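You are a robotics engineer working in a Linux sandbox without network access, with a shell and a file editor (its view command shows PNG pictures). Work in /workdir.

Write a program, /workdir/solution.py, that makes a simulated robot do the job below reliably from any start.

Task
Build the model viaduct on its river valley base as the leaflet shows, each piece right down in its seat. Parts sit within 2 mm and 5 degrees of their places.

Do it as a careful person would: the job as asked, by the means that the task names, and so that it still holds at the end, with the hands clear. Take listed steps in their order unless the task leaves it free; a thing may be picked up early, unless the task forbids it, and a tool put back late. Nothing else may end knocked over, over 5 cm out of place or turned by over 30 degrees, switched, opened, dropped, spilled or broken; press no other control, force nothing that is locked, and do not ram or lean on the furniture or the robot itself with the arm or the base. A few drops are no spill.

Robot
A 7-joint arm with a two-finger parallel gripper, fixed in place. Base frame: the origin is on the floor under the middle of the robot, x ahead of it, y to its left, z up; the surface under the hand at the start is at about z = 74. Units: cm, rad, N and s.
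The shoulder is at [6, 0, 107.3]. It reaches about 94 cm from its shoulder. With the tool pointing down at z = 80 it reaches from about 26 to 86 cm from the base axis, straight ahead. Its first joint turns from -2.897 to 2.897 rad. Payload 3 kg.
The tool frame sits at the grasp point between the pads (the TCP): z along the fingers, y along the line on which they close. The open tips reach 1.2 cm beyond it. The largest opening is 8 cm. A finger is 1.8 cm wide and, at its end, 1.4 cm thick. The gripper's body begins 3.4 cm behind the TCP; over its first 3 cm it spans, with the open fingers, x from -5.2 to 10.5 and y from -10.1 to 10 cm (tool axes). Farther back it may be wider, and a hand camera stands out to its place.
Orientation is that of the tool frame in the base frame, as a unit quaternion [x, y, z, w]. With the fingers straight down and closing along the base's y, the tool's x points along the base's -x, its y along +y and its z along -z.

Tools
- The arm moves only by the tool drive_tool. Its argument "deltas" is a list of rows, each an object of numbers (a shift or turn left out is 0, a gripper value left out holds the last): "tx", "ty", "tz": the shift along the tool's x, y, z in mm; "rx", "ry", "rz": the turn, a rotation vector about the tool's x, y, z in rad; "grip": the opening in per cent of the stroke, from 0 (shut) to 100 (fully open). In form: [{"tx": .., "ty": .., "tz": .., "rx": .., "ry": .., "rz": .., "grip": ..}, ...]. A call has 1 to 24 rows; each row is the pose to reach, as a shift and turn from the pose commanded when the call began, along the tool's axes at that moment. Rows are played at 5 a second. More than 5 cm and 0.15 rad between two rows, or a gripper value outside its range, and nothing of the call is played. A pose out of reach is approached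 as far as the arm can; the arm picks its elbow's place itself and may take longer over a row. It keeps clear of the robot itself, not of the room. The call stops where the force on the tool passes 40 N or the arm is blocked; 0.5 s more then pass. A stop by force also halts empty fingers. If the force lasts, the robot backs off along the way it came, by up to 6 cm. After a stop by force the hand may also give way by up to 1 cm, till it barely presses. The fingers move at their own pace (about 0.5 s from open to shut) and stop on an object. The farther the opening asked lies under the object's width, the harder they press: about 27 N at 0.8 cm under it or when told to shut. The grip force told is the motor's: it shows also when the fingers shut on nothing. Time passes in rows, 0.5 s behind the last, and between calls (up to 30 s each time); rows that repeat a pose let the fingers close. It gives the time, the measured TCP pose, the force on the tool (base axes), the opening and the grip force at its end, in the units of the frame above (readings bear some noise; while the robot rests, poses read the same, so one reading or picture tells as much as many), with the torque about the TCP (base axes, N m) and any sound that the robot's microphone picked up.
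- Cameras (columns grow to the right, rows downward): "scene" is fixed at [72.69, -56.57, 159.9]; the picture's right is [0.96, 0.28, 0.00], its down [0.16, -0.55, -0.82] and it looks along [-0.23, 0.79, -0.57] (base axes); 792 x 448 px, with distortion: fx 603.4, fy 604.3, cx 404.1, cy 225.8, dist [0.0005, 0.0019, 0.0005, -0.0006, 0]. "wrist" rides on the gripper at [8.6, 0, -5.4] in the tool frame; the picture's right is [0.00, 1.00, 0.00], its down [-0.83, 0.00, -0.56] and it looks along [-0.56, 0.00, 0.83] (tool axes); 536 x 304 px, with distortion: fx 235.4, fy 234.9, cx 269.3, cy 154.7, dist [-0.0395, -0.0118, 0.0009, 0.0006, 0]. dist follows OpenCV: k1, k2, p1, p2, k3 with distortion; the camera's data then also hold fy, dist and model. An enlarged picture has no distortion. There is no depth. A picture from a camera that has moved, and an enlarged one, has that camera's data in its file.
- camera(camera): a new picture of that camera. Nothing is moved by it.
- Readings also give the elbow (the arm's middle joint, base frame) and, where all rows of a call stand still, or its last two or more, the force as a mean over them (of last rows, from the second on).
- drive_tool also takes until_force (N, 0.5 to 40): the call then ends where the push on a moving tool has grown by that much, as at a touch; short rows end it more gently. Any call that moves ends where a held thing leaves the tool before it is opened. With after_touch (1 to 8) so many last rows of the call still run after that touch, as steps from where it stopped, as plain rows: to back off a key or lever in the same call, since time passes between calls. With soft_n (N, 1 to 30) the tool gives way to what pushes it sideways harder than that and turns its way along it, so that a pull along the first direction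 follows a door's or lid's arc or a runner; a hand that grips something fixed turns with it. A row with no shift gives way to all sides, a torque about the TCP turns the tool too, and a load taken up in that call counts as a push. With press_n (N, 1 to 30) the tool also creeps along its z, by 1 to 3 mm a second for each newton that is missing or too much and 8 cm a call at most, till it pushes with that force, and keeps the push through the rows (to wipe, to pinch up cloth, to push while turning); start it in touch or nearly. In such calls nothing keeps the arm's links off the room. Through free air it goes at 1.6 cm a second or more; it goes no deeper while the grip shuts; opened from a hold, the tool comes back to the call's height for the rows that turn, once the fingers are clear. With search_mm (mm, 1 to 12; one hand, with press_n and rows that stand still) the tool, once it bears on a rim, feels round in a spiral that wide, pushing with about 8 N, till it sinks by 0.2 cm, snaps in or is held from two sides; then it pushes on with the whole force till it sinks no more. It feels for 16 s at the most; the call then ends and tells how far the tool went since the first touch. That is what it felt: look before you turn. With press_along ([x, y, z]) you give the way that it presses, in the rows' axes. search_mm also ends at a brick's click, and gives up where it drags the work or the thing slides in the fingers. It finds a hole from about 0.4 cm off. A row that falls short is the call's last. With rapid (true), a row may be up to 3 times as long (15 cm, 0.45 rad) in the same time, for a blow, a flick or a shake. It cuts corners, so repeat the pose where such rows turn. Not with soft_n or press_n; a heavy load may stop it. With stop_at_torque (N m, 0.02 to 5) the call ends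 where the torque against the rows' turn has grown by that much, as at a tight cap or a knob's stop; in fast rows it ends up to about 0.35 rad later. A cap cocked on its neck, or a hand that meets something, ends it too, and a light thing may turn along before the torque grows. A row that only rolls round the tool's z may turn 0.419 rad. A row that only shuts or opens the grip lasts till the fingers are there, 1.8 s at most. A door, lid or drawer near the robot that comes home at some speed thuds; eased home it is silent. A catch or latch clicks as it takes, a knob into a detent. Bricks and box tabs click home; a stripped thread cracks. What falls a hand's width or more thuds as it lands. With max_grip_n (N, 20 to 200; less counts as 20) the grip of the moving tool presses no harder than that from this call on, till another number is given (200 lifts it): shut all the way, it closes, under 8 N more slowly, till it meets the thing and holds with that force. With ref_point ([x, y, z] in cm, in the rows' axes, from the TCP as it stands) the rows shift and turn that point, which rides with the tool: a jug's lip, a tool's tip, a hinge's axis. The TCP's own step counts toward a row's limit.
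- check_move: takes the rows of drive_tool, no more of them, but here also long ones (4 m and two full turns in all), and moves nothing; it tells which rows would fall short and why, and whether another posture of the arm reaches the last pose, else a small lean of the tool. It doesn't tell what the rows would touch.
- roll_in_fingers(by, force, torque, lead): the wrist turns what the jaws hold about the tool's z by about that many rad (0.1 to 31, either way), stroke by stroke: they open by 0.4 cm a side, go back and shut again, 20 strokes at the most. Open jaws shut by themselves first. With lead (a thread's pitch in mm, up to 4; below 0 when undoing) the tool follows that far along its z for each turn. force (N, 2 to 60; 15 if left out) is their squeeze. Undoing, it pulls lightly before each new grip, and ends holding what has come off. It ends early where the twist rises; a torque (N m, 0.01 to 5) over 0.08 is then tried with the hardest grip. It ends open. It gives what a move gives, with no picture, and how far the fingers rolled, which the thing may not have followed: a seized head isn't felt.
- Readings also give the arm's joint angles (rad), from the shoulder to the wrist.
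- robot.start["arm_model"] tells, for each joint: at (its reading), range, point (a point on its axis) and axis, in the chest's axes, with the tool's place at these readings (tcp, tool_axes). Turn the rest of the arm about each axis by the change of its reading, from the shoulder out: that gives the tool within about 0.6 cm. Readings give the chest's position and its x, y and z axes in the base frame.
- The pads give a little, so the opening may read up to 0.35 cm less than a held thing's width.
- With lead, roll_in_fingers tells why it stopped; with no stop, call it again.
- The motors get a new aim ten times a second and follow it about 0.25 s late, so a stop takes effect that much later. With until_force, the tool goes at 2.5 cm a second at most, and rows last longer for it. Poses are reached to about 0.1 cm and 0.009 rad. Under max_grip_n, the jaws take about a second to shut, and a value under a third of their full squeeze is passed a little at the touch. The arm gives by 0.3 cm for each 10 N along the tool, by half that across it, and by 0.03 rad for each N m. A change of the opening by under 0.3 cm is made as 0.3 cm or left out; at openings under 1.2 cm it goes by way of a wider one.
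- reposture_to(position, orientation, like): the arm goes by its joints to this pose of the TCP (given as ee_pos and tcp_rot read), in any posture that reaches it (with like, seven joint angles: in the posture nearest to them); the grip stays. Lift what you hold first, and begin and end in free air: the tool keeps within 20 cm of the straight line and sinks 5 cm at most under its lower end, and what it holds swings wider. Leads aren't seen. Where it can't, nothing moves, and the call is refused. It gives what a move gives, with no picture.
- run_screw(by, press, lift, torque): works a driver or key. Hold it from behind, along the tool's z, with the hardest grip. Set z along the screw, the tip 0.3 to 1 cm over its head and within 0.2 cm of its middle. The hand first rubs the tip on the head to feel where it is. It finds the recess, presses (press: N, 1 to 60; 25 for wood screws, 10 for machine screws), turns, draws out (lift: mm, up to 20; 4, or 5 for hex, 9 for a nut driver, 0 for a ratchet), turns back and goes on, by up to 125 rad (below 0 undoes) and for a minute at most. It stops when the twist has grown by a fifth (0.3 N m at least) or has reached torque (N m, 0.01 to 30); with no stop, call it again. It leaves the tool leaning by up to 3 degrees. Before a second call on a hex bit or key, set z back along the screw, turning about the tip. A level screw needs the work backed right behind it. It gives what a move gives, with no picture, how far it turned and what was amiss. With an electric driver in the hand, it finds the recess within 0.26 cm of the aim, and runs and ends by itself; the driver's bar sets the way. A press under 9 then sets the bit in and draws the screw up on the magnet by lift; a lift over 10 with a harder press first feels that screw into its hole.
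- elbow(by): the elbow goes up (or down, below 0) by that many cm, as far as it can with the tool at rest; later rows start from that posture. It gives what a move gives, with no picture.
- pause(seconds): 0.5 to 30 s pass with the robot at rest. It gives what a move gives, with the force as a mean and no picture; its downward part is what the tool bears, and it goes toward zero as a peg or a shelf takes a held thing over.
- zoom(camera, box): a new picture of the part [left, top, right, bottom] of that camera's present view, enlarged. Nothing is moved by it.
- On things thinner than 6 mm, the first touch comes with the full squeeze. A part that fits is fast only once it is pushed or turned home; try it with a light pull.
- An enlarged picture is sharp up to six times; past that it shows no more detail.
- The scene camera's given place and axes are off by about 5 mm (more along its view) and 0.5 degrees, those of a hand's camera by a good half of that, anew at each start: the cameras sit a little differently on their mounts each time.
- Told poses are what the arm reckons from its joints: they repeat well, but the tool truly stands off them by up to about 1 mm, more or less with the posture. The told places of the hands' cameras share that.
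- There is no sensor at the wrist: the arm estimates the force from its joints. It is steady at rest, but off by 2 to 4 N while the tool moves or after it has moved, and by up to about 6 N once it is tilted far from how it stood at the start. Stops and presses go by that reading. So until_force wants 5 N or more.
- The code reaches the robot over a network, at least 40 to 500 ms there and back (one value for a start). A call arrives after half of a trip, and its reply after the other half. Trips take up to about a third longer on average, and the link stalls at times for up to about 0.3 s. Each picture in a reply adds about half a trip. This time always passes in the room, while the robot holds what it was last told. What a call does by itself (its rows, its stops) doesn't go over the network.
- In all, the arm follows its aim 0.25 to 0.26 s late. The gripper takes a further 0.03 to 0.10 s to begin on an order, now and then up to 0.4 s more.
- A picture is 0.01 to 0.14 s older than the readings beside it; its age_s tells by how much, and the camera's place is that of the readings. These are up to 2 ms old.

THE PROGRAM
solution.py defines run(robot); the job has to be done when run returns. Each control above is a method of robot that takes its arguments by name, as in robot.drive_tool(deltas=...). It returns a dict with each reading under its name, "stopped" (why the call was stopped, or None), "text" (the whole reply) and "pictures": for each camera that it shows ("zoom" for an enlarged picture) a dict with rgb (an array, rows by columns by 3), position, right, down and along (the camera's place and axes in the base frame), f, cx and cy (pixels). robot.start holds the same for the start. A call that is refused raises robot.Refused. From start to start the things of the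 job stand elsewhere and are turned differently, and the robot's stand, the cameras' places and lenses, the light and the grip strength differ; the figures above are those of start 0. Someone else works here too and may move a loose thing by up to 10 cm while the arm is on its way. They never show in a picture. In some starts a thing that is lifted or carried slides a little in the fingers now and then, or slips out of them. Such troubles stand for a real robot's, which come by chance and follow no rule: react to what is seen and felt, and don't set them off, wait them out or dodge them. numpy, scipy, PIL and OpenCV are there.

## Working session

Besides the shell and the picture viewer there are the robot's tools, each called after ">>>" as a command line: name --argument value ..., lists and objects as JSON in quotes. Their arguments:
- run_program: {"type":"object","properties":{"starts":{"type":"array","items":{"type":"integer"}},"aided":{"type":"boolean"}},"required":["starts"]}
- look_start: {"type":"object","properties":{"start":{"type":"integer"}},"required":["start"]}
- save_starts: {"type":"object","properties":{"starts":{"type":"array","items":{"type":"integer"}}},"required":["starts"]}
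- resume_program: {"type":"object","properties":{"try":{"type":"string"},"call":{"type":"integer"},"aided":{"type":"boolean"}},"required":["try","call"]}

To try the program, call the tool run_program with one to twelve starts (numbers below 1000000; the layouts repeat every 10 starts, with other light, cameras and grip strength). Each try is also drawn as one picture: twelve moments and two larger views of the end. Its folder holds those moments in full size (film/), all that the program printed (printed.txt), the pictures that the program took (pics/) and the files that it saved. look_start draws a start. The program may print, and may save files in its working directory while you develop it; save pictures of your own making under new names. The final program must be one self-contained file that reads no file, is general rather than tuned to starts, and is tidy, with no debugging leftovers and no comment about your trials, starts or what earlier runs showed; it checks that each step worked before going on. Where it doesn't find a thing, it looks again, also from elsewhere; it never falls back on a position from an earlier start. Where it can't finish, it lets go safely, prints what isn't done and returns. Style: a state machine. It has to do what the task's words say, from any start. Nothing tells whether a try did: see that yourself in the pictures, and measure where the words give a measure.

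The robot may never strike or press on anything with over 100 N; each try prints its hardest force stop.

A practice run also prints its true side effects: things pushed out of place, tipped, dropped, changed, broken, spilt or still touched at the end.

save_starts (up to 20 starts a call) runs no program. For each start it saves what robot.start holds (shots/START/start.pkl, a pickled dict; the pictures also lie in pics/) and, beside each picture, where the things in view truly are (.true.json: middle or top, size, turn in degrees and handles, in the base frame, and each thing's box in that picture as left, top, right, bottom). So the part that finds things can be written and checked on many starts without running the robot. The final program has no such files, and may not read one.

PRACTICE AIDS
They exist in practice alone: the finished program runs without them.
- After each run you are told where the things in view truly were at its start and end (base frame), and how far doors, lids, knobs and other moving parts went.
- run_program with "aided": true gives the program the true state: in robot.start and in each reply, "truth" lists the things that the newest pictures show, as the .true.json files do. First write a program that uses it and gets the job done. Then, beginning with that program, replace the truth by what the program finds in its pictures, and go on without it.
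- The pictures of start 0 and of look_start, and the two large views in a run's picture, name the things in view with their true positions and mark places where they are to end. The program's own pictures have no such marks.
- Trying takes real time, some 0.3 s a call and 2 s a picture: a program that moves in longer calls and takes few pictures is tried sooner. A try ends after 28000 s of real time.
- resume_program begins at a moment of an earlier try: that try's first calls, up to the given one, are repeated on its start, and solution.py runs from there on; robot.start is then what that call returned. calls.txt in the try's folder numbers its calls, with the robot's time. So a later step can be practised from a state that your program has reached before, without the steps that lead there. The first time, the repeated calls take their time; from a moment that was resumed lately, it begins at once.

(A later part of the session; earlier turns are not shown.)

```bash
cd /workdir; cat dev/builder.py | head -420
```

```text
# ---------------------------------------------------------------- the state machine

# Where the hand camera looks from, in the base's frame: the point looked at, camera yaw and lean in degrees.
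STATIONS = [(-28, -6, 290, 0), (-14, -6, 345, 12), (0, -10, 270, -15), (14, -6, 195, 0),
            (34, -8, 230, 12), (34, -8, 310, 0)]

# The ways in which a pose may be off, as shifts and turns, the likeliest first.
LYING = np.array([(0.3, 0.3, 0.06, 0.003, 0.003, 0.03), (1.2, 1.2, 0.06, 0.003, 0.003, 0.12),
                  (0.5, 0.5, 0.25, 0.08, 0.08, 0.05)])
PROPPED = np.maximum(LYING, (0, 0, 0.2, 0.03, 0.03, 0))
STANDING = np.array([(0.12, 0.12, 0.08, 0.003, 0.003, 0.005), (0.5, 0.5, 0.08, 0.003, 0.003, 0.02)])
PUSHED_ASIDE = np.vstack([STANDING, (1.8, 1.8, 0.08, 0.003, 0.003, 0.075)])
SEATED = np.array([(0.15, 0.15, 0.2, 0.02, 0.02, 0.02), (0.6, 0.6, 0.8, 0.08, 0.08, 0.08)])
GRIPPED = np.array([(0.08, 0.07, 0.06, 0.012, 0.008, 0.012), (0.3, 0.07, 0.4, 0.012, 0.05, 0.012)])
HELD = np.array([(0.03, 0.05, 0.2, 0.012, 0.008, 0.012), (0.03, 0.05, 0.7, 0.012, 0.008, 0.012),
                 (0.06, 0.05, 0.1, 0.012, 0.06, 0.012), (0.6, 0.07, 1.5, 0.012, 0.12, 0.012)])
SHAKEN = np.vstack([(0.1, 0.05, 0.3, 0.012, 0.05, 0.012), HELD[[0, 3]]])

PUSH = 14.0
# A part's way in between two neighbours: its leading end's shift towards them and height over them, and its tilt.
DIP = [(-0.15, 0.4, 0.045), (-0.3, 0.4, 0.09), (-0.3, 0.1, 0.09), (-0.3, -0.25, 0.09), (-0.3, -0.55, 0.09),
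       (-0.3, -0.55, 0.09), (-0.08, -0.55, 0.09), (0.16, -0.55, 0.09), (0.16, -0.55, 0.09), (0.16, -0.55, 0.06),
       (0.16, -0.55, 0.03), (0.16, -0.55, 0), (0.16, -0.55, 0), (0, -0.8, 0)]
RETRY_SHIFTS = 0.08 * np.array([(0, 0, 0), (0, 0, 0), (0, 1, 0), (0, -1, 0), (1, 0, 0), (-1, 0, 0)])


class Builder:
    """Each state is a method that does one thing, checks it and returns the state that follows."""

    def __init__(self, robot):
        self.arm = Arm(robot)
        self.cameras = Cameras(robot, self.arm)
        self.bench = Bench(self.arm)
        self.job, self.carrying = None, False
        self.last_seen, self.searches = {}, 0
        self.surveyed = self.door_known = False
        self.setbacks, self.fresh_starts = Counter(), Counter()

    def run(self):
        state = self.find_base
        while state:
            state = self.advance(state)

    def advance(self, state):
        try:
            return state()
        except (self.arm.robot.Refused, ValueError) as error:
            print(f"Cannot {state.__name__.replace('_', ' ')}: {error}")
            return None if state == self.give_up else self.start_afresh

    def setback(self, reason, limit, state):
        """Goes on with a state, unless the same thing has gone wrong too often for the present step."""
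        key = reason, len(self.bench.built)
        self.setbacks[key] += 1
        print(f"After {len(self.bench.built)} pieces: {reason}.")
        return state if self.setbacks[key] <= limit else self.start_afresh

    def lose(self, part, reason, where=None):
        """Forgets a part, so that it is looked for round its last place or another point."""
        self.bench.loose.remove(part)
        self.last_seen[part.kind] = part.middle if where is None else where.copy()
        self.carrying, self.searches = False, 0
        self.door_known &= part.kind is not HUT
        return self.setback(f"the {part.kind.name} {reason}", 5, self.seek)

    def slipped_out(self):
        return self.lose(self.job.part, "slipped out", self.arm.tool[:3, 3])

    # ---- moving

    def outline(self, tool):
        """Points on the hand and on what it carries, with the tool at a pose."""
        points = [PALM_SKIN, finger_skin(self.arm.gap)]
        if self.carrying:
            points.append(apply(self.job.held, self.job.part.kind.skin))
        return apply(tool, np.vstack(points))

    def above(self, tool, margin):
        obstacles = self.bench.others(self.job.part if self.carrying else None)
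        return raised(tool, max(0.0, self.bench.headroom(self.outline(tool), obstacles, margin)))

    def rise_to(self, height):
        """Lifts the empty hand to at least a height over the table, and opens it."""
        arm = self.arm
        arm.move(arm.within_reach(raised(arm.aim, max(0.0, TABLE + height - arm.aim[2, 3]))))
        arm.set_opening(STROKE)

    def travel(self, goal, opening=None):
        """Goes to a pose over everything in between, and by a wider way if cut short.

        The empty hand stays high, since things may have been moved; a load is lifted no higher than it has to be."""
        arm = self.arm
        for margin, spare in ((2.5, 0.7), (6.0, 4.0)):
            way = arm.way(arm.aim, goal, lambda place: self.above(place, margin)[2, 3], 0.7 * self.carrying, spare)
            if arm.follow(way, opening):
                return True
            if self.carrying and self.dropped():
                break
        return False

    def target(self):
        job = self.job
        return job.goal if job.step is None else self.bench.base.pose @ job.goal

    def hover(self, height, aside=0.0):
        """The tool pose that holds the part over its goal, shifted along the viaduct by `aside`."""
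        shift = (aside, 0, height) + RETRY_SHIFTS[self.job.part.tries % len(RETRY_SHIFTS)]
        return pose(self.bench.base.pose[:3, :3] @ shift) @ self.target() @ inverse(self.job.held)

    def height_left(self):
        return (self.arm.tool @ self.job.held - self.target())[2, 3]

    def dropped(self):
        return not self.arm.holds(self.job.grip.width)

    # ---- looking

    def pictures_of(self, points):
        return [self.cameras.look("wrist"), self.cameras.look("wrist", points)]

    def tour(self, tools):
        """Pictures of the hand camera from some poses, taken in the handier order."""
        if offset(tools[-1], self.arm.tool) < offset(tools[0], self.arm.tool):
            tools = tools[::-1]
        views = []
        for tool in tools:
            self.travel(self.above(tool, 2.5))
            views.append(self.cameras.look("wrist"))
        return views

    def close_look(self, points, camera_yaw):
        """Pictures of some points, slantwise from one side."""
        views = self.tour([self.cameras.aimed(points.mean(axis=0), camera_yaw, 0.2, 6)])
        return views + [self.cameras.look("wrist", points)]

    def refit_part(self, views, part, frame=None, scale=1.0):
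        level = part.level
        frame = flat_pose(*part.middle, yaw_of(part.pose)) if frame is None else frame
        found = refit(views, [part], self.bench.things, frame, (LYING if level else PROPPED) * scale, 0.35)
        if found and not (level and part.level):
            self.bench.bed(part)
        return found

    def refit_model(self, views, frame, priors=STANDING):
        return refit(views, self.bench.model, self.bench.things, frame, priors)

    def calibrate(self, views):
        self.cameras.correct("wrist", calibrate(views, self.bench.things, self.cameras.correction["wrist"]))

    # ---- taking stock

    def find_base(self):
        arm, bench = self.arm, self.bench
        spots = spots_in(flat_pose(*arm.shoulder[:2], TABLE), 176, 176, 1.5)
        spots = spots[np.abs(np.linalg.norm(spots[:, :2] - arm.shoulder[:2], axis=1) - 60) < 28]
        for camera in ("scene", "wrist"):
            places = upright_at("table", spots, all_yaws(BASE))
            for base in search([self.cameras.look(camera)], BASE, [], places, least=0.35):
                reverse = bench.built and base.pose[:3, 0] @ bench.base.pose[:3, 0] < 0
                bench.base = base
                bench.lay_flat(base.pose @ HALF_TURN if reverse else base.pose)
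                return self.survey
        return self.setback("the base is not to be seen", 4, self.look_round)

    def look_round(self):
        """Swings the hand aside, high over the table, which gives both cameras a new view."""
        arm, tries = self.arm, sum(self.setbacks.values())
        self.rise_to(36)
        bearing = np.arctan2(*(arm.aim[:2, 3] - arm.shoulder[:2])[::-1]) + 0.35 * tries * (-1) ** tries
        place = np.r_[arm.shoulder[:2] + 48 * np.array([np.cos(bearing), np.sin(bearing)]), TABLE + 36]
        arm.move(pose(place, tool_axes(bearing + np.pi)))
        return self.find_base

    def survey(self):
        """Finds the base exactly, then the trays and the pieces on them."""
        bench, height = self.bench, 24 + 3 * self.fresh_starts[len(self.bench.built)]
        self.rise_to(height)
        bench.trays, bench.loose = [], []
        origin = bench.base.pose
        views = self.tour([self.cameras.aimed(apply(origin, (x, y, 0)), yaw_of(origin) + np.radians(yaw),
                                              np.radians(lean), height) for x, y, yaw, lean in STATIONS])
        locate(views, bench.model, [], origin, STANDING[0] * (7, 7, 3, 1, 1, 5))
        bench.lay_flat(bench.base.pose)
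        self.calibrate(views)
        if not self.refit_model(views, origin):
            self.cameras.correction["wrist"] = np.eye(4)
            return self.setback("the base is not to be seen", 4, self.look_round)
        if not bench.built and turn_to_fit(views, Part(BASE, bench.base.pose), [], 0.05):
            bench.lay_flat(bench.base.pose @ HALF_TURN)
            return self.setback("the base's front is in doubt", 2, self.survey)
        spots = spots_in(bench.base.pose @ flat_pose(0, -8, 0), 110, 50, 1.5)
        for tray_kind, kinds in TRAYS.items():
            best, places = [], upright_at("table", spots, all_yaws(tray_kind))
            guesses = search(views, tray_kind, bench.things, places, 3, least=0.2)
            for tray, end in product(guesses, tray_kind.ends):
                best = max(best, self.search_tray(views, Part(tray_kind, tray.pose @ end)), key=len)
                if len(best) > sum(map(bench.missing, kinds)):
                    break
            if best:
                bench.trays.append(best[0])
                bench.loose += best[1:]
                spots = spots[best[0].distance(spots, 6.0) > 5]
        self.calibrate(views)
        self.surveyed, self.door_known, self.searches = True, False, 0
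        return self.select

    def search_tray(self, views, tray):
        """The tray, followed by the pieces that stand square on it."""
        found = [tray]
        for kind in filter(self.bench.missing, TRAYS[tray.kind]):
            if kind is PARAPET:
                spots = apply(tray.pose, [(x, y, TRAY) for x, y in HOLDERS])
            else:
                play = tray.shape.high - kind.shape.high * (kind is TRACK)
                spots = spots_in(raised(tray.pose, TRAY), *play[:2] * 2, kind.grain)
            places = upright_at("wood", spots, yaw_of(tray.pose) + np.arange(2 if kind.reversible else 4) * np.pi / 2)
            found += search(views, kind, self.bench.things + found, places, self.bench.missing(kind))
        return found

    def seek(self):
        """Looks for missing pieces, in whatever way they lie, in widening circles and from new sides."""
        arm, bench, step = self.arm, self.bench, self.bench.next_step
        kind = next(filter(bench.missing, PIECES))
        home = (bench.tray_of(kind) or bench.base).middle
        last = self.last_seen.get(kind, home)
        circles = [(last, 14, 21), (last, 22, 24), (home, 22, 24), (bench.base.middle, 32, 29)]
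        middle, radius, height = circles[self.searches]
        middle = np.r_[middle[:2], TABLE + 1]
        inward = np.arctan2(*(arm.shoulder - middle)[1::-1])
        sides = (-55, 45, 135) if self.searches % 2 == 0 else (-80, 0, 90, 165)
        self.rise_to(height)
        views = self.tour([self.cameras.aimed(middle, inward + np.radians(side), 0.0, height) for side in sides])
        for part in list(bench.loose):
            near = np.linalg.norm((part.middle - middle)[:2]) < radius
            if near and showing(views, part, bench.things) > 20 and not self.refit_part(views, part):
                bench.loose.remove(part)
                self.last_seen[part.kind] = part.middle
        part = self.try_place(views, LEAFLET[step][0], bench.seat(step))
        if part and offset(part.pose, bench.seat(step), part.shape.hull) < 0.25:
            bench.enter(part, step)
        if self.job:
            self.try_place(views, self.job.part.kind, self.job.origin)
        for kind in filter(bench.missing, PIECES):
            places = bench.places_to_fall(kind, middle, radius)
            for part in search(views, kind, bench.things, places, bench.missing(kind), tilt=0.05):
                bench.bed(part)
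                bench.loose.append(part)
        self.searches += 1
        return self.select

    def try_place(self, views, kind, place):
        """Looks for a missing piece at a likely place. Gives the piece, or None."""
        bench, guess = self.bench, Part(kind, place)
        if bench.missing(kind) and refit(views, [guess], bench.things, place, SEATED, SEEN):
            if not guess.overlaps(bench.loose):
                bench.loose.append(guess)
                return guess
        return None

    def look_at_door(self):
        """Tells the hut's front from its back."""
        hut = next(part for part in self.bench.loose if part.kind is HUT)
        if apply(inverse(hut.pose), self.arm.shoulder)[1] < 0:
            hut.pose = hut.pose @ HALF_TURN
        views = self.close_look(hut.corners, yaw_of(hut.pose) + np.pi / 2)
        if not self.refit_part(views, hut):
            return self.lose(hut, "is not where it was")
        door, wall = brightness(views[-1], apply(hut.pose @ HALF_TURN, DOOR_AND_WALL))
        if door > wall + 0.3:
            hut.pose = hut.pose @ HALF_TURN
        self.door_known = True
        return self.select

    # ---- taking a piece

    def select(self):
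        bench, step = self.bench, self.bench.next_step
        if self.fresh_starts[len(bench.built)] > 2 and not self.surveyed:
            return self.give_up
        if self.arm.wound_up:
            self.rise_to(34)
            self.arm.unwind()
        if not self.surveyed:
            return self.survey if bench.base else self.find_base
        if step is None:
            return self.last_look
        if self.searches < 4 and any(map(bench.missing, PIECES)):
            return self.seek
        kind = LEAFLET[step][0]
        if kind is HUT and not self.door_known and any(part.lie == 0 for part in bench.loose):
            return self.look_at_door
        self.job = bench.plan(step)
        if not self.job:
            return self.push_free
        return self.look_at_end if self.job.part.kind is TRACK else self.approach

    def push_free(self):
        """Pushes a part for which the hand has no room into the open, with the jaws shut."""
        arm, step = self.arm, self.bench.next_step
        push = self.bench.into_the_open(step)
        if not push:
            return self.setback(f"no {LEAFLET[step][0].name} can be taken", 0, self.select)
        part, tool, shift = push
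        if self.travel(self.above(tool, 1.8), 0) and arm.move(tool, 0.65, until_force=8):
            arm.slide(shift, 0.5, until_force=8)
            arm.slide(-0.4 * unit(shift))
        arm.move(self.above(arm.aim, 1.8), 1.5)
        return self.lose(part, "had to be pushed free", part.middle + shift)

    def look_at_end(self):
        """Finds where the long track lies lengthwise."""
        part = self.job.part
        tool = pose(part.middle, (part.pose @ self.job.grip.tool)[:3, :3])
        views = self.tour([self.above(raised(tool @ pose((17, 0, 0)), 7.8), 2.5)])
        end = pose(apply(tool, (19, 0, 0)), part.pose[:3, :3])
        if not self.refit_part(views, part, end, (3, 1, 1, 1, 0.3, 0.3)):
            return self.lose(part, "is not where it was")
        return self.approach

    def approach(self):
        """Hovers over the part and looks whether it lies where, and which way round, it is thought to."""
        job, part = self.job, self.job.part
        aim = part.in_jaws(job.grip) @ job.grip.tool
        if not self.travel(self.above(aim, 1.8), job.taking):
            return self.setback("the way is blocked", 2, self.select)
        views = [self.cameras.look("wrist", part.corners, 2.0)]
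        if not self.refit_part(views, part):
            return self.lose(part, "is not where it was")
        if part.kind is ABUTMENT:
            turn_to_fit(views, part, self.bench.things, 0.08)
        if offset(part.in_jaws(job.grip) @ job.grip.tool, aim) > 0.6:
            return self.setback("the part keeps moving", 5, self.select)
        return self.grasp

    def grasp(self):
        arm, job, part = self.arm, self.job, self.job.part
        aim = part.in_jaws(job.grip) @ job.grip.tool
        over = raised(aim, arm.aim[2, 3] - aim[2, 3] - 0.5)
        arm.follow(arm.path(arm.aim, over, 0.5) + arm.path(over, aim, 0.65), until_force=8)
        if offset(arm.tool, aim) < 0.35:
            if arm.stopped:
                arm.slide(UP * 0.2)
            arm.set_opening(0)
            if not self.dropped():
                # The jaws centre and square the part, so only a miss within their plane remains.
                miss = pose_twist(inverse(arm.tool) @ aim) * (1, 0, 1, 0, 1, 0)
                job.gripped = job.held = twist_pose(miss) @ inverse(job.grip.tool)
                self.carrying = True
                self.measure_held([self.cameras.look("wrist", part.corners)], GRIPPED)
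                return self.pull_tray if job.tow else self.carry
            arm.set_opening(job.taking)
        arm.move(self.above(arm.aim, 1.8), 1.5)
        part.failed_grips[job.grip] += 1
        return self.setback(f"the {part.kind.name} could not be gripped", 4, self.select)

    def pull_tray(self):
        """Draws a tray back from the viaduct by the parapet in the jaws, which is still in its holder."""
        arm, job, start = self.arm, self.job, self.arm.tool
        arm.slide(-2.0 * self.bench.base.pose[:3, 1], 0.3, until_force=10)
        for body in job.tow:
            body.pose = pose((arm.tool - start)[:3, 3] * (1, 1, 0)) @ body.pose
        job.origin, self.bench.pulled = job.part.pose, True
        return self.carry

    def carry(self):
        arm, stopover = self.arm, self.job.step is None
        arrived = arm.slide(UP * 1.5, 0.7) and self.travel(self.above(self.hover(0), 3.0 if stopover else 1.0))
        if self.dropped():
            return self.slipped_out()
        if not arrived:
            return self.setback("the way is blocked", 2, self.carry)
        return self.set_down if stopover else self.align

    def measure_held(self, views, priors=HELD):
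        arm, job = self.arm, self.job
        job.part.pose = arm.tool @ job.gripped
        found = refit(views, [job.part], self.bench.things, arm.tool, priors, 0.35)
        job.held = inverse(arm.tool) @ job.part.pose
        if priors is not HELD or offset(job.held, job.gripped) > 0.2:
            job.gripped = job.held
        return found

    # ---- putting it down

    def over_goal(self, height, aside):
        """The pose that, without any turn, brings the part over its goal; with `aside` None only to the height."""
        arm, held = self.arm, self.job.held
        shift = (self.hover(height, aside or 0) @ held - arm.tool @ held)[:3, 3] * (UP if aside is None else 1)
        return pose(arm.tool[:3, 3] + shift, arm.aim[:3, :3])

    def lower(self, height, aside, step, force, touching=True):
        """Sets the part over its goal, then goes straight down to a height."""
        arm, goal = self.arm, self.over_goal(height, aside)
        over = raised(goal, (arm.aim - goal)[2, 3] - 0.15)
        return arm.follow([over] + arm.path(over, goal, step), None, touching, until_force=force)

    def set_down(self):
        """Stands the part on a tray."""
        job = self.job
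        if self.measure_held([self.cameras.look("wrist")]):
            self.arm.move(self.above(self.hover(0), 1.0), 0.5, until_force=8)
        self.lower(0.3, 0, 0.6, 8) and self.lower(-0.8, None, 0.15, 6)
        if self.dropped():
            return self.slipped_out()
        if self.height_left() > 1.5:
            self.bench.no_room.append(Part(job.part.kind, self.target()))
            return self.setback(f"the {job.part.kind.name} cannot be set down", 3, self.put_back)
        job.part.pose = self.target()
        job.part.stopovers += 1
        self.last_seen[job.part.kind] = job.part.middle
        return self.shift_grip if job.part.kind is PARAPET and job.part.lie == 0 else self.release

    def shift_grip(self):
        """A parapet would topple off its tongue, so the fingers stay close round it on their way to the next grip."""
        bench, job = self.bench, self.job
        alike = [grip for grip in PARAPET.grips if grip.tool[:3, 1] @ job.grip.tool[:3, 1] > 0]
        onward = bench.to_seat([job.part], bench.next_step, alike)
        if not onward:
```

```bash
cd /workdir; sed -n 420,650p dev/builder.py
```

```text
        if not onward:
            return self.release
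        self.arm.set_opening(job.grip.width + 0.6)
        self.job, self.carrying = onward, False
        return self.grasp

    def measure(self):
        """Finds the held part and the model in the same pictures, so that the camera's errors cancel."""
        arm, job = self.arm, self.job
        job.part.pose = arm.tool @ job.held
        views = self.pictures_of(np.vstack([job.part.corners, apply(self.target(), job.part.shape.hull)]))
        return self.refit_model(views, self.target()) & self.measure_held(views)

    def straighten(self, height, aside):
        """Corrects the hand till the part hangs true over its goal."""
        arm, job = self.arm, self.job
        for _ in range(6):
            aim = self.hover(height, aside)
            askew = pose(job.part.pose[:3, 3], self.target()[:3, :3])
            if (offset(aim @ job.held, job.part.pose, job.part.shape.hull, 2) < 0.3
                    and offset(askew, job.part.pose, job.part.shape.hull) < 0.2
                    and offset(askew, job.part.pose, job.part.kind.foot, 2) < 0.055 + job.part.shape.radius / 300):
                break
            if not arm.nudge(aim, self.bench.base.pose[:3, 0]):
                return False
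            self.measure()
        return True

    def descend(self, height, aside):
        """Lowers the part freely to a height and straightens it there. False if it has met something."""
        job, before = self.job, self.job.gripped
        if not self.lower(height, aside, 0.45, 9, touching=False):
            return False
        self.measure()
        pushed_up = job.part.corners - apply(self.arm.tool @ before, job.part.shape.hull)
        return (job.gripped is before or pushed_up[:, 2].max() < 0) and self.straighten(height, 0)

    def feel(self, height):
        """Lowers the part just into a narrow place, and feels for the way in if it comes to bear on the rim."""
        self.lower(height, 0, 0.25, 10)
        if self.height_left() > height + 0.15 and not self.dropped():
            self.arm.feel_down()
        return self.height_left() < height + 0.15

    def align(self):
        """Brings the part down to just over the first narrow place: a gap between two neighbours, or its seat."""
        bench, job = self.bench, self.job
        bench.lay_flat(bench.base.pose)
        if not self.measure():
            return self.look_again("is not to be seen over its seat")
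        sides, top = bench.neighbours(job.step)
        between, aside = len(sides) == 2, -0.2 * sum(sides)
        if (self.straighten(job.part.pose[2, 3] - self.target()[2, 3], aside)
                and self.descend(top + 0.4 if between else job.part.kind.entry + 0.6, aside)):
            return self.pass_between if between else self.insert
        return self.back_off

    def pass_between(self):
        """One end of the part dips in between its neighbours with room to spare and is brought up against one of
        them. The other end then has all the play to itself."""
        arm, job = self.arm, self.job
        top = self.bench.neighbours(job.step)[1]
        level, ways = self.over_goal(top, 0), []
        for side in SIDES:
            edge = pose(self.target()[:3, 3], self.bench.base.pose[:3, :3]) @ pose((side * SPAN / 2, 0, top))
            ways.append([edge @ twist_pose(np.array([side * along, 0, height, 0, side * tilt, 0]))
                         @ inverse(edge) @ level for along, height, tilt in DIP])
        way = max(ways, key=lambda poses: min(arm.posture(place)[0] for place in poses))
        passed = arm.follow(way, touching=True, until_force=10) and self.descend(job.part.kind.entry + 0.5, None)
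        return self.insert if passed else self.back_off

    def insert(self):
        """Pushes the part home. A parapet would turn in the fingers on the rim, so it is always felt in first."""
        job = self.job
        if self.height_left() < 0.2:
            self.lower(-0.8, None, 0.2, PUSH)
        elif job.part.kind is not PARAPET and job.part.tries % 2 == 0:
            self.lower(-0.8, 0, 0.2, PUSH)
        elif self.feel(job.part.kind.entry - 0.35):
            self.lower(-0.8, None, 0.2, PUSH)
        return self.release if self.height_left() < 0.2 or self.dropped() else self.back_off

    def back_off(self):
        self.arm.move(self.above(self.arm.aim, 3.0), 1.0)
        self.job.part.tries += 1
        return self.look_again("does not go down into its seat")

    def look_again(self, reason):
        if self.dropped():
            return self.slipped_out()
        return self.setback(f"the {self.job.part.kind.name} {reason}", 5, self.look_aside)

    def look_aside(self):
        """Looks at the model and the held part from in front of the viaduct.

        A part that no longer sits in the fingers as it was taken is set down and taken anew."""
        job = self.job
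        self.travel(raised(pose(-7 * self.bench.base.pose[:3, 1]) @ self.arm.aim, 1))
        if self.dropped():
            return self.slipped_out()
        job.part.pose = self.arm.tool @ job.held
        views = self.pictures_of(job.part.corners)
        self.refit_model(views, self.target(), PUSHED_ASIDE)
        if self.measure_held(views, SHAKEN) and offset(job.held, inverse(job.grip.tool)) < 0.15:
            return self.carry
        return self.put_back

    def put_back(self):
        job = self.job
        job.part.pose = job.origin
        back = self.bench.placing(job.part, [(0, job.grip, job.taking)], job.part.lie, [job.grip])
        job.step, job.goal = None, back.goal if back else job.origin
        return self.carry

    def unhook(self):
        """A part that has slid may be caught in a pad by a ledge. With the jaws ajar, the hand sinks to where it
        took hold, and more firmly if it is held up."""
        arm, job = self.arm, self.job
        taken = arm.tool @ job.held @ job.grip.tool
        for beyond, force in ((0.0, 12), (0.6, 22), (1.2, 30)):
            if (arm.tool - taken)[2, 3] > 0.25:
                arm.set_opening(job.grip.width + 0.55)
                arm.slide(UP * ((taken - arm.aim)[2, 3] - beyond), 0.15, touching=True, until_force=force)

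    def release(self):
        arm, job = self.arm, self.job
        job.part.pose = self.target()
        self.unhook()
        arm.set_opening(job.leaving)
        self.carrying = False
        over = self.above(arm.aim, 1.8)
        aside = pose(-4 * self.bench.base.pose[:3, 1] * (job.part.kind is PARAPET and job.step is not None)) @ over
        arm.follow(arm.path(arm.aim, over, 1.5) + arm.path(over, self.above(aside, 1.8), 2.5))
        return self.verify

    # ---- checking

    def seat_gap(self, views, part, step, patch):
        """How far a patch of a part is beside or over its place in the model; infinite if it is not to be seen."""
        bench = self.bench
        bench.lay_flat(bench.base.pose)
        part.pose = bench.seat(step)
        self.refit_model(views, part.pose @ pose(patch.mean(axis=0)))
        part.pose = bench.seat(step)
        if not refit(views, [part], bench.things, part.pose @ pose(patch.mean(axis=0)), SEATED, 0.35):
            return np.inf
        shifts = apply(part.pose, patch) - apply(bench.seat(step), patch)
        return np.linalg.norm(np.maximum(shifts, (-np.inf, -np.inf, 0)), axis=1).max()

    def check_seat(self, part, step, views):
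        """Enters a part as built if it sits in its seat, looking again from elsewhere while in doubt.

        Gives None in that case, else the state that mends it. The long track is checked at each end."""
        skin, front = part.kind.skin, yaw_of(self.bench.base.pose) - np.pi / 2
        patches = [skin[skin[:, 2] > skin[:, 2].max() - 7]]
        if part.kind is TRACK:
            patches, views = [skin[skin[:, 0] * side > 10] for side in SIDES], None
        for patch in patches:
            points, gaps = apply(self.bench.seat(step), patch), []
            for look in chain([views] if views else [], (self.close_look(points, front + by) for by in (0, 0.7))):
                gaps.append((self.seat_gap(look, part, step, patch), part.pose))
                if gaps[-1][0] < 0.25:
                    break
            else:
                for _, part.pose in cheapest_first(gaps)[:1]:
                    return self.setback(f"the {part.kind.name} is not seated", 3, self.select)
                return self.lose(part, "has left its seat")
        self.bench.enter(part, step)
        return None

    def verify(self):
        job, part = self.job, self.job.part
        views = None if part.kind is TRACK and job.step else self.pictures_of(part.corners)
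        there = not views or self.refit_part(views, part)
        if not there and self.came_along():
            return self.setback(f"the {part.kind.name} clings to the hand", 3, self.carry)
        if job.step is not None:
            return self.check_seat(part, job.step, views) or self.select
        return self.select if there else self.lose(part, "has moved")

    def came_along(self):
        """Shuts the jaws to feel whether the part has clung to a finger. If so, it is held again."""
        self.arm.set_opening(0)
        self.carrying = not self.dropped()
        if not self.carrying:
            self.arm.set_opening(self.job.leaving)
        return self.carrying

    def last_look(self):
        """Makes sure that the pieces which nothing holds down are still in their seats."""
        bench = self.bench
        for x in (-SPAN, 0, SPAN):
            steps = [step for step, (kind, seat) in enumerate(LEAFLET) if kind is PARAPET and seat[0, 3] == x]
            views = self.close_look(np.vstack([bench.built[step].corners for step in steps]),
                                    yaw_of(bench.base.pose) - np.pi / 2)
            for step in steps:
                bench.loose.append(bench.built.pop(step))
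                mend = self.check_seat(bench.loose[-1], step, views)
                if mend:
                    return mend
        self.rise_to(30)
        print("The viaduct is built.")
        return None

    # ---- when all else fails

    def start_afresh(self):
        """Puts down what the hand holds, and has stock taken anew."""
        done = len(self.bench.built)
        self.fresh_starts[done] += 1
        self.setbacks.clear()
        self.surveyed = False
        if not self.carrying:
            return self.select
        return self.put_back if self.fresh_starts[done] <= 3 else self.give_up

    def give_up(self):
        undone = Counter(kind.name for step, (kind, _) in enumerate(LEAFLET) if step not in self.bench.built)
        print("Not done:", ", ".join(f"{count} x {name}" for name, count in undone.items()))
        if self.carrying:
            self.arm.slide(UP * (TABLE - self.arm.aim[2, 3]), 0.4, until_force=8)
            self.arm.set_opening(self.job.taking)
        self.rise_to(30)
        return None


def run(robot):
    Builder(robot).run()
```

```bash
cd /workdir; cat dev/bench.py
```

```text
# ---------------------------------------------------------------- the bench, and planning

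COMPASS = np.arange(12) * np.pi / 6


def cheapest_first(rated):
    return sorted((entry for entry in rated if entry[0] < np.inf), key=lambda entry: entry[0])


class Transfer:
    """One piece's way to its seat (`step` is its place in the leaflet) or to a stopover on a tray.

    `gripped` is the part's pose in the tool's frame since it last moved in the fingers, `held` the latest measure.
    `tow` is a tray and its load, if they are to be pulled aside before the part is lifted."""

    def __init__(self, part, grip, openings, goal, step=None):
        self.part, self.grip, self.goal, self.step = part, grip, goal, step
        self.taking, self.leaving = openings
        self.origin, self.tow = part.pose, []
        self.gripped = self.held = inverse(grip.tool)


class Bench:
    """What is known of the things on the table, and how the hand can get at them.

    `no_room` holds stand-ins for places where a part met something as it was set down."""

    def __init__(self, arm):
        self.arm = arm
        self.base, self.trays, self.loose, self.built = None, [], [], {}
        self.no_room, self.pulled = [], False

    @property
    def model(self):
        return [self.base, *self.built.values()] if self.base else []

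    @property
    def things(self):
        return self.model + self.trays + self.loose

    @property
    def next_step(self):
        return min(set(range(len(LEAFLET))) - set(self.built), default=None)

    def others(self, part):
        return [thing for thing in self.things if thing is not part]

    def seat(self, step):
        return self.base.pose @ LEAFLET[step][1]

    def lay_flat(self, base_pose):
        """Puts the base, with all that is built on it, level on the table."""
        self.base.pose = flat_pose(*base_pose[:2, 3], TABLE, yaw_of(base_pose))
        for step, part in self.built.items():
            part.pose = self.seat(step)

    def enter(self, part, step):
        self.loose.remove(part)
        self.built[step] = part
        self.lay_flat(self.base.pose)

    def bed(self, part):
        """Lays a part that is nearly level, and nearly on the ground, exactly so."""
        level = part.turned(turn_onto(part.up, UP))
        level = raised(level, -self.room(apply(level, part.kind.skin), self.model + self.trays))
        if offset(level, part.pose, part.shape.hull) < 0.27:
            part.pose = level

    def missing(self, kind):
        wanted = sum(piece is kind and step not in self.built for step, (piece, _) in enumerate(LEAFLET))
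        return wanted - sum(part.kind is kind for part in self.loose)

    def from_the_top(self, bodies, middle, cells, pitch):
        """Square maps, indexed by x and y, of the uppermost points round a middle and of their materials."""
        size = 2 * cells + 1
        camera = pose((*middle[:2], TABLE + 2000), tool_axes(np.pi / 2))
        view = View(np.zeros((size, size, 3)), 2000 / pitch, (cells, cells), camera)
        rendering = Rendering(view, bodies + [Body(TOP, pose(UP * TABLE))])
        rays = view.rays(np.indices((size, size))[::-1].transpose(1, 2, 0))
        points = apply(camera, rays / (rays * rendering.planes[rendering.labels]).sum(axis=2, keepdims=True))
        return points, rendering.materials[rendering.labels]

    def places_to_fall(self, kind, middle, radius):
        """Yields the places, as `fallen_at` does, at which a thing could have come to rest round a point."""
        near, far = int(kind.shape.radius / kind.grain) + 2, int(radius / kind.grain)
        spots, materials = self.from_the_top(self.model + self.trays, middle, far, kind.grain)
        heights = self.from_the_top(self.things, middle, far + near, kind.grain)[0][..., 2].astype(np.float32)
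        around = sliding_window_view(heights, (2 * near + 1, 2 * near + 1))
        inside = np.linalg.norm(np.indices(materials.shape) - far, axis=0) <= far
        for material in np.unique(materials[inside]):
            cells = np.argwhere(inside & (materials == material))
            for x, y in (some.T for some in np.array_split(cells, len(cells) // 4000 + 1)):
                relief, level = around[x, y].transpose(1, 2, 0).copy(), spots[x, y, 2].astype(np.float32)
                # What towers over a spot is taken to stand beside the thing, or to span it.
                relief = np.where(relief < level + 4.5, relief, level)
                yield from fallen_at(kind, MATERIALS[material], spots[x, y], relief)

    def room(self, points, scene):
        return min([points[:, 2].min() - TABLE] + [body.distance(points, 1.5).min() for body in scene])

    def headroom(self, points, scene, margin):
        """How far points have to rise to be over everything that stands near or under them."""
        rise = TABLE + margin - points[:, 2].min()
        for body in scene:
            corners = body.corners
            sides = ConvexHull(corners[:, :2]).equations
            over = (points[:, :2] @ sides[:, :2].T + sides[:, 2]).max(axis=1) < margin
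            if over.any():
                rise = max(rise, corners[:, 2].max() + margin - points[over, 2].min())
        return rise

    def fits(self, tool, gap, part, scene):
        """Whether the arm and the hand have room at a tool pose, with only the fingers near a part."""
        palm = apply(tool, PALM_SKIN)
        return (self.room(palm, scene) > 0.6 and part.distance(palm).min() > 0.25
                and self.arm.forearm_room(tool, np.vstack([body.corners for body in scene])) > 1.0
                and self.room(apply(tool, finger_skin(gap)), scene) > 0.05)

    def opening(self, part, grip, scene):
        """How wide the fingers can open round a part where it is; None if the hand or arm has no room there."""
        tool = part.in_jaws(grip) @ grip.tool
        if not self.fits(tool, grip.width, part, scene):
            return None
        for play in (1.8, 1.2, 0.7, 3.2):
            gap = min(grip.width + play, STROKE)
            fingers = apply(tool, finger_skin(gap))
            way_in = np.vstack([fingers + UP * height for height in (0, 1.5, 3)])
            if self.room(way_in, scene) > 0.12 and part.distance(way_in, 0.5).min() > 0.12:
                return gap
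        return None

    def effort(self, part, grip):
        return grip.cost + 2 * part.failed_grips[grip] + self.arm.strain(part.in_jaws(grip) @ grip.tool)

    def ways_to_take(self, part, grips, scene):
        """Yields (cost, grip, opening), the easiest first."""
        for cost, grip in cheapest_first((self.effort(part, grip), grip) for grip in grips):
            opening = self.opening(part, grip, scene)
            if opening:
                yield cost, grip, opening

    def neighbours(self, step):
        """The sides, along the viaduct, at which a seat is hemmed in, and how high over it."""
        kind, seat = LEAFLET[step][0], self.seat(step)
        skin = apply(raised(seat, kind.entry + 0.3), kind.skin)
        found = {side: part.corners[:, 2].max() - seat[2, 3] for side, part in product(SIDES, self.built.values())
                 if part.distance(skin + self.base.pose[:3, 0] * side * 0.3, 0.1).min() < 0}
        return list(found), max(found.values(), default=0.0)

    def to_seat(self, parts, step, grips=None):
        """The easiest way to carry one of some parts straight to a seat."""
        kind, rated = LEAFLET[step][0], []
        in_the_way = {part for part in self.loose if part.overlaps([Part(kind, self.seat(step))], depth=0)}
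        parts = [part for part in parts if part.kind is kind and part.lie == 0 and in_the_way <= {part}]
        for part, end, grip in product(parts, kind.ends, grips or kind.grips):
            cost = self.effort(part, grip) + self.arm.strain(self.seat(step) @ end @ grip.tool)
            rated.append((cost, part, end, grip))
        for _, part, end, grip in cheapest_first(rated):
            scene = self.others(part)
            taking = self.opening(part, grip, scene)
            leaving = taking and self.opening(Part(kind, self.seat(step) @ end), grip, scene)
            if leaving:
                return Transfer(part, grip, (taking, leaving), LEAFLET[step][1] @ end, step)
        return None

    def free_places(self, part, lie):
        """Poses on the trays into which a part could be lowered clear of everything else."""
        kind = part.kind
        for tray in self.trays:
            length, width = tray.shape.high[:2] * 2
            scene = [body for body in self.others(part) + self.no_room if body is not tray]
            scene = [body for body in scene if body.kind is BASE or tray.distance(body.corners).min() < 4]
            for yaw in COMPASS:
                lying = flat_pose(0, 0, TRAY, yaw) @ kind.lies[lie]
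                span = np.abs(apply(lying, kind.shape.hull)[:, :2]).max(axis=0) * 2 + 1
                if span[0] > length or span[1] > width:
                    continue
                for spot in spots_in(np.eye(4), length - span[0], width - span[1], 2.5):
                    place = tray.pose @ pose(spot) @ lying
                    skin = apply(place, kind.skin) + UP * 0.3
                    if tray.distance(skin).min() > 0.15 and self.headroom(skin, scene, 1.3) < 1.3:
                        yield place

    def placing(self, part, ways, lie, onward):
        """The easiest of some ways to lay a part on a tray such that one of the onward grips can take it there."""
        scene, rated = self.others(part), []
        for place in self.free_places(part, lie) if ways and onward else ():
            later, then = min(((self.arm.strain(place @ grip.tool) + grip.cost, grip) for grip in onward),
                              key=lambda entry: entry[0])
            later += 0.02 * offset(place, part.pose)
            rated += [(later + cost + self.arm.strain(place @ grip.tool), place, grip, taking, then)
                      for cost, grip, taking in ways if later < np.inf]
        for _, place, grip, taking, then in cheapest_first(rated):
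            stand_in = Part(part.kind, place)
            leaving = self.opening(stand_in, grip, scene)
            if leaving and self.opening(stand_in, then, scene):
                return Transfer(part, grip, (taking, leaving), place)
        return None

    def to_stopover(self, parts):
        """A way to move the first movable of some parts to where, and how, it is better to take."""
        for part in parts:
            for grips, lie, onward in stopover_plans(part.kind, part.lie) if part.stopovers < 6 else ():
                ways = list(islice(self.ways_to_take(part, grips, self.others(part)), 6))
                transfer = self.placing(part, ways, lie, onward)
                if transfer:
                    return transfer
        return None

    def shut_in(self, step):
        """The loose parts that can be taken now, but no longer once a step is done."""
        piece = Part(LEAFLET[step][0], self.seat(step))
        return [part for part in self.loose if part.kind not in (piece.kind, PARAPET) and part.lie == 0
                and not any(self.ways_to_take(part, part.kind.grips, self.others(part) + [piece]))
                and any(self.ways_to_take(part, part.kind.grips, self.others(part)))]

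    def tray_of(self, kind):
        return next((tray for tray in self.trays if kind in TRAYS[tray.kind]), None)

    def towing(self, step):
        """If the viaduct leaves the hand no room at some holder: a transfer that first pulls their tray back."""
        tray = self.tray_of(PARAPET)
        if self.pulled or not tray:
            return None
        load = [part for part in self.loose if tray.distance(part.corners, 0.3).min() < 0.3]
        standing = [part for part in load if part.kind is PARAPET and part.lie == 0]
        if all(any(self.ways_to_take(part, PARAPET.grips, self.model)) for part in standing):
            return None
        transfer = self.to_seat([part for part in standing if np.linalg.norm(part.middle - tray.middle) < 7], step)
        if transfer:
            transfer.tow = [tray] + load
        return transfer

    def strays(self):
        """The loose parts that have fallen over or lie on the model."""
        into_base = inverse(self.base.pose)
        return [part for part in self.loose if part.lie or
                (np.abs(apply(into_base @ part.pose, part.kind.skin)) < self.base.shape.high + 0.5)[:, :2].all(1).any()]

    def plan(self, step):
        """The next transfer towards a step. Strays, and parts that the step would shut in, come first."""
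        strays = self.strays()
        parts = [part for part in self.loose if part.kind is LEAFLET[step][0]]
        return (self.to_seat(strays, step) or self.to_stopover(strays + self.shut_in(step)) or self.towing(step)
                or self.to_seat(parts, step) or self.to_stopover(parts))

    def behind(self, part, shift, scene):
        """The easiest tool pose from which the shut jaws can push a part along, or None."""
        centre = apply(part.pose, part.shape.centroid)
        centre[2] = min(centre[2], part.corners[:, 2].min() + 2.5) + 0.9
        tools = [pose(centre, tool_axes(yaw, lean)) for yaw, lean in product(COMPASS, (0, 0.35, -0.35))]
        for _, tool in cheapest_first((self.arm.strain(tool) + 20 * (1 + tool[2, 2]), tool) for tool in tools):
            while min(part.distance(apply(tool, finger_skin(0)) + UP * rise).min() for rise in (0, 3, 6)) < 0.4:
                tool = pose(-0.2 * unit(shift)) @ tool
            moves = [pose(shift * share) for share in (0, 0.35, 0.7, 1)]
            if all(self.arm.strain(move @ tool) < np.inf
                   and self.fits(move @ tool, 0.3, Part(part.kind, move @ part.pose), scene) for move in moves):
                return tool
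        return None

    def into_the_open(self, step):
        """A push that brings a hemmed-in part to where it can be taken, as (part, tool pose, shift), or None.

        It never leads outwards from the base and the trays, where the table may end."""
        rim = ConvexHull(np.vstack([body.corners[:, :2] for body in [self.base] + self.trays])).equations
        parts = [part for part in self.loose if part.kind is LEAFLET[step][0]] + self.strays()
        for length, part, yaw in product((4, 2.5, 7), parts, COMPASS):
            shift, scene = turn(UP * yaw)[:, 0] * length, self.others(part)
            moved = Part(part.kind, pose(0.75 * shift) @ part.pose)
            before, after = ((rim @ np.r_[point[:2], 1]).max() for point in (part.middle, part.middle + shift))
            swept = np.vstack([apply(part.pose, part.kind.skin) + shift * share for share in (0.3, 0.6, 1)])
            if after < max(before, -3.0) and self.room(swept + UP * 0.35, scene) > 0.05:
                tool = self.behind(part, shift, scene)
                if tool is not None and any(any(self.ways_to_take(moved, grips, scene))
                                            for grips, _, _ in stopover_plans(part.kind, part.lie)):
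                    return part, tool, shift
        return None
```

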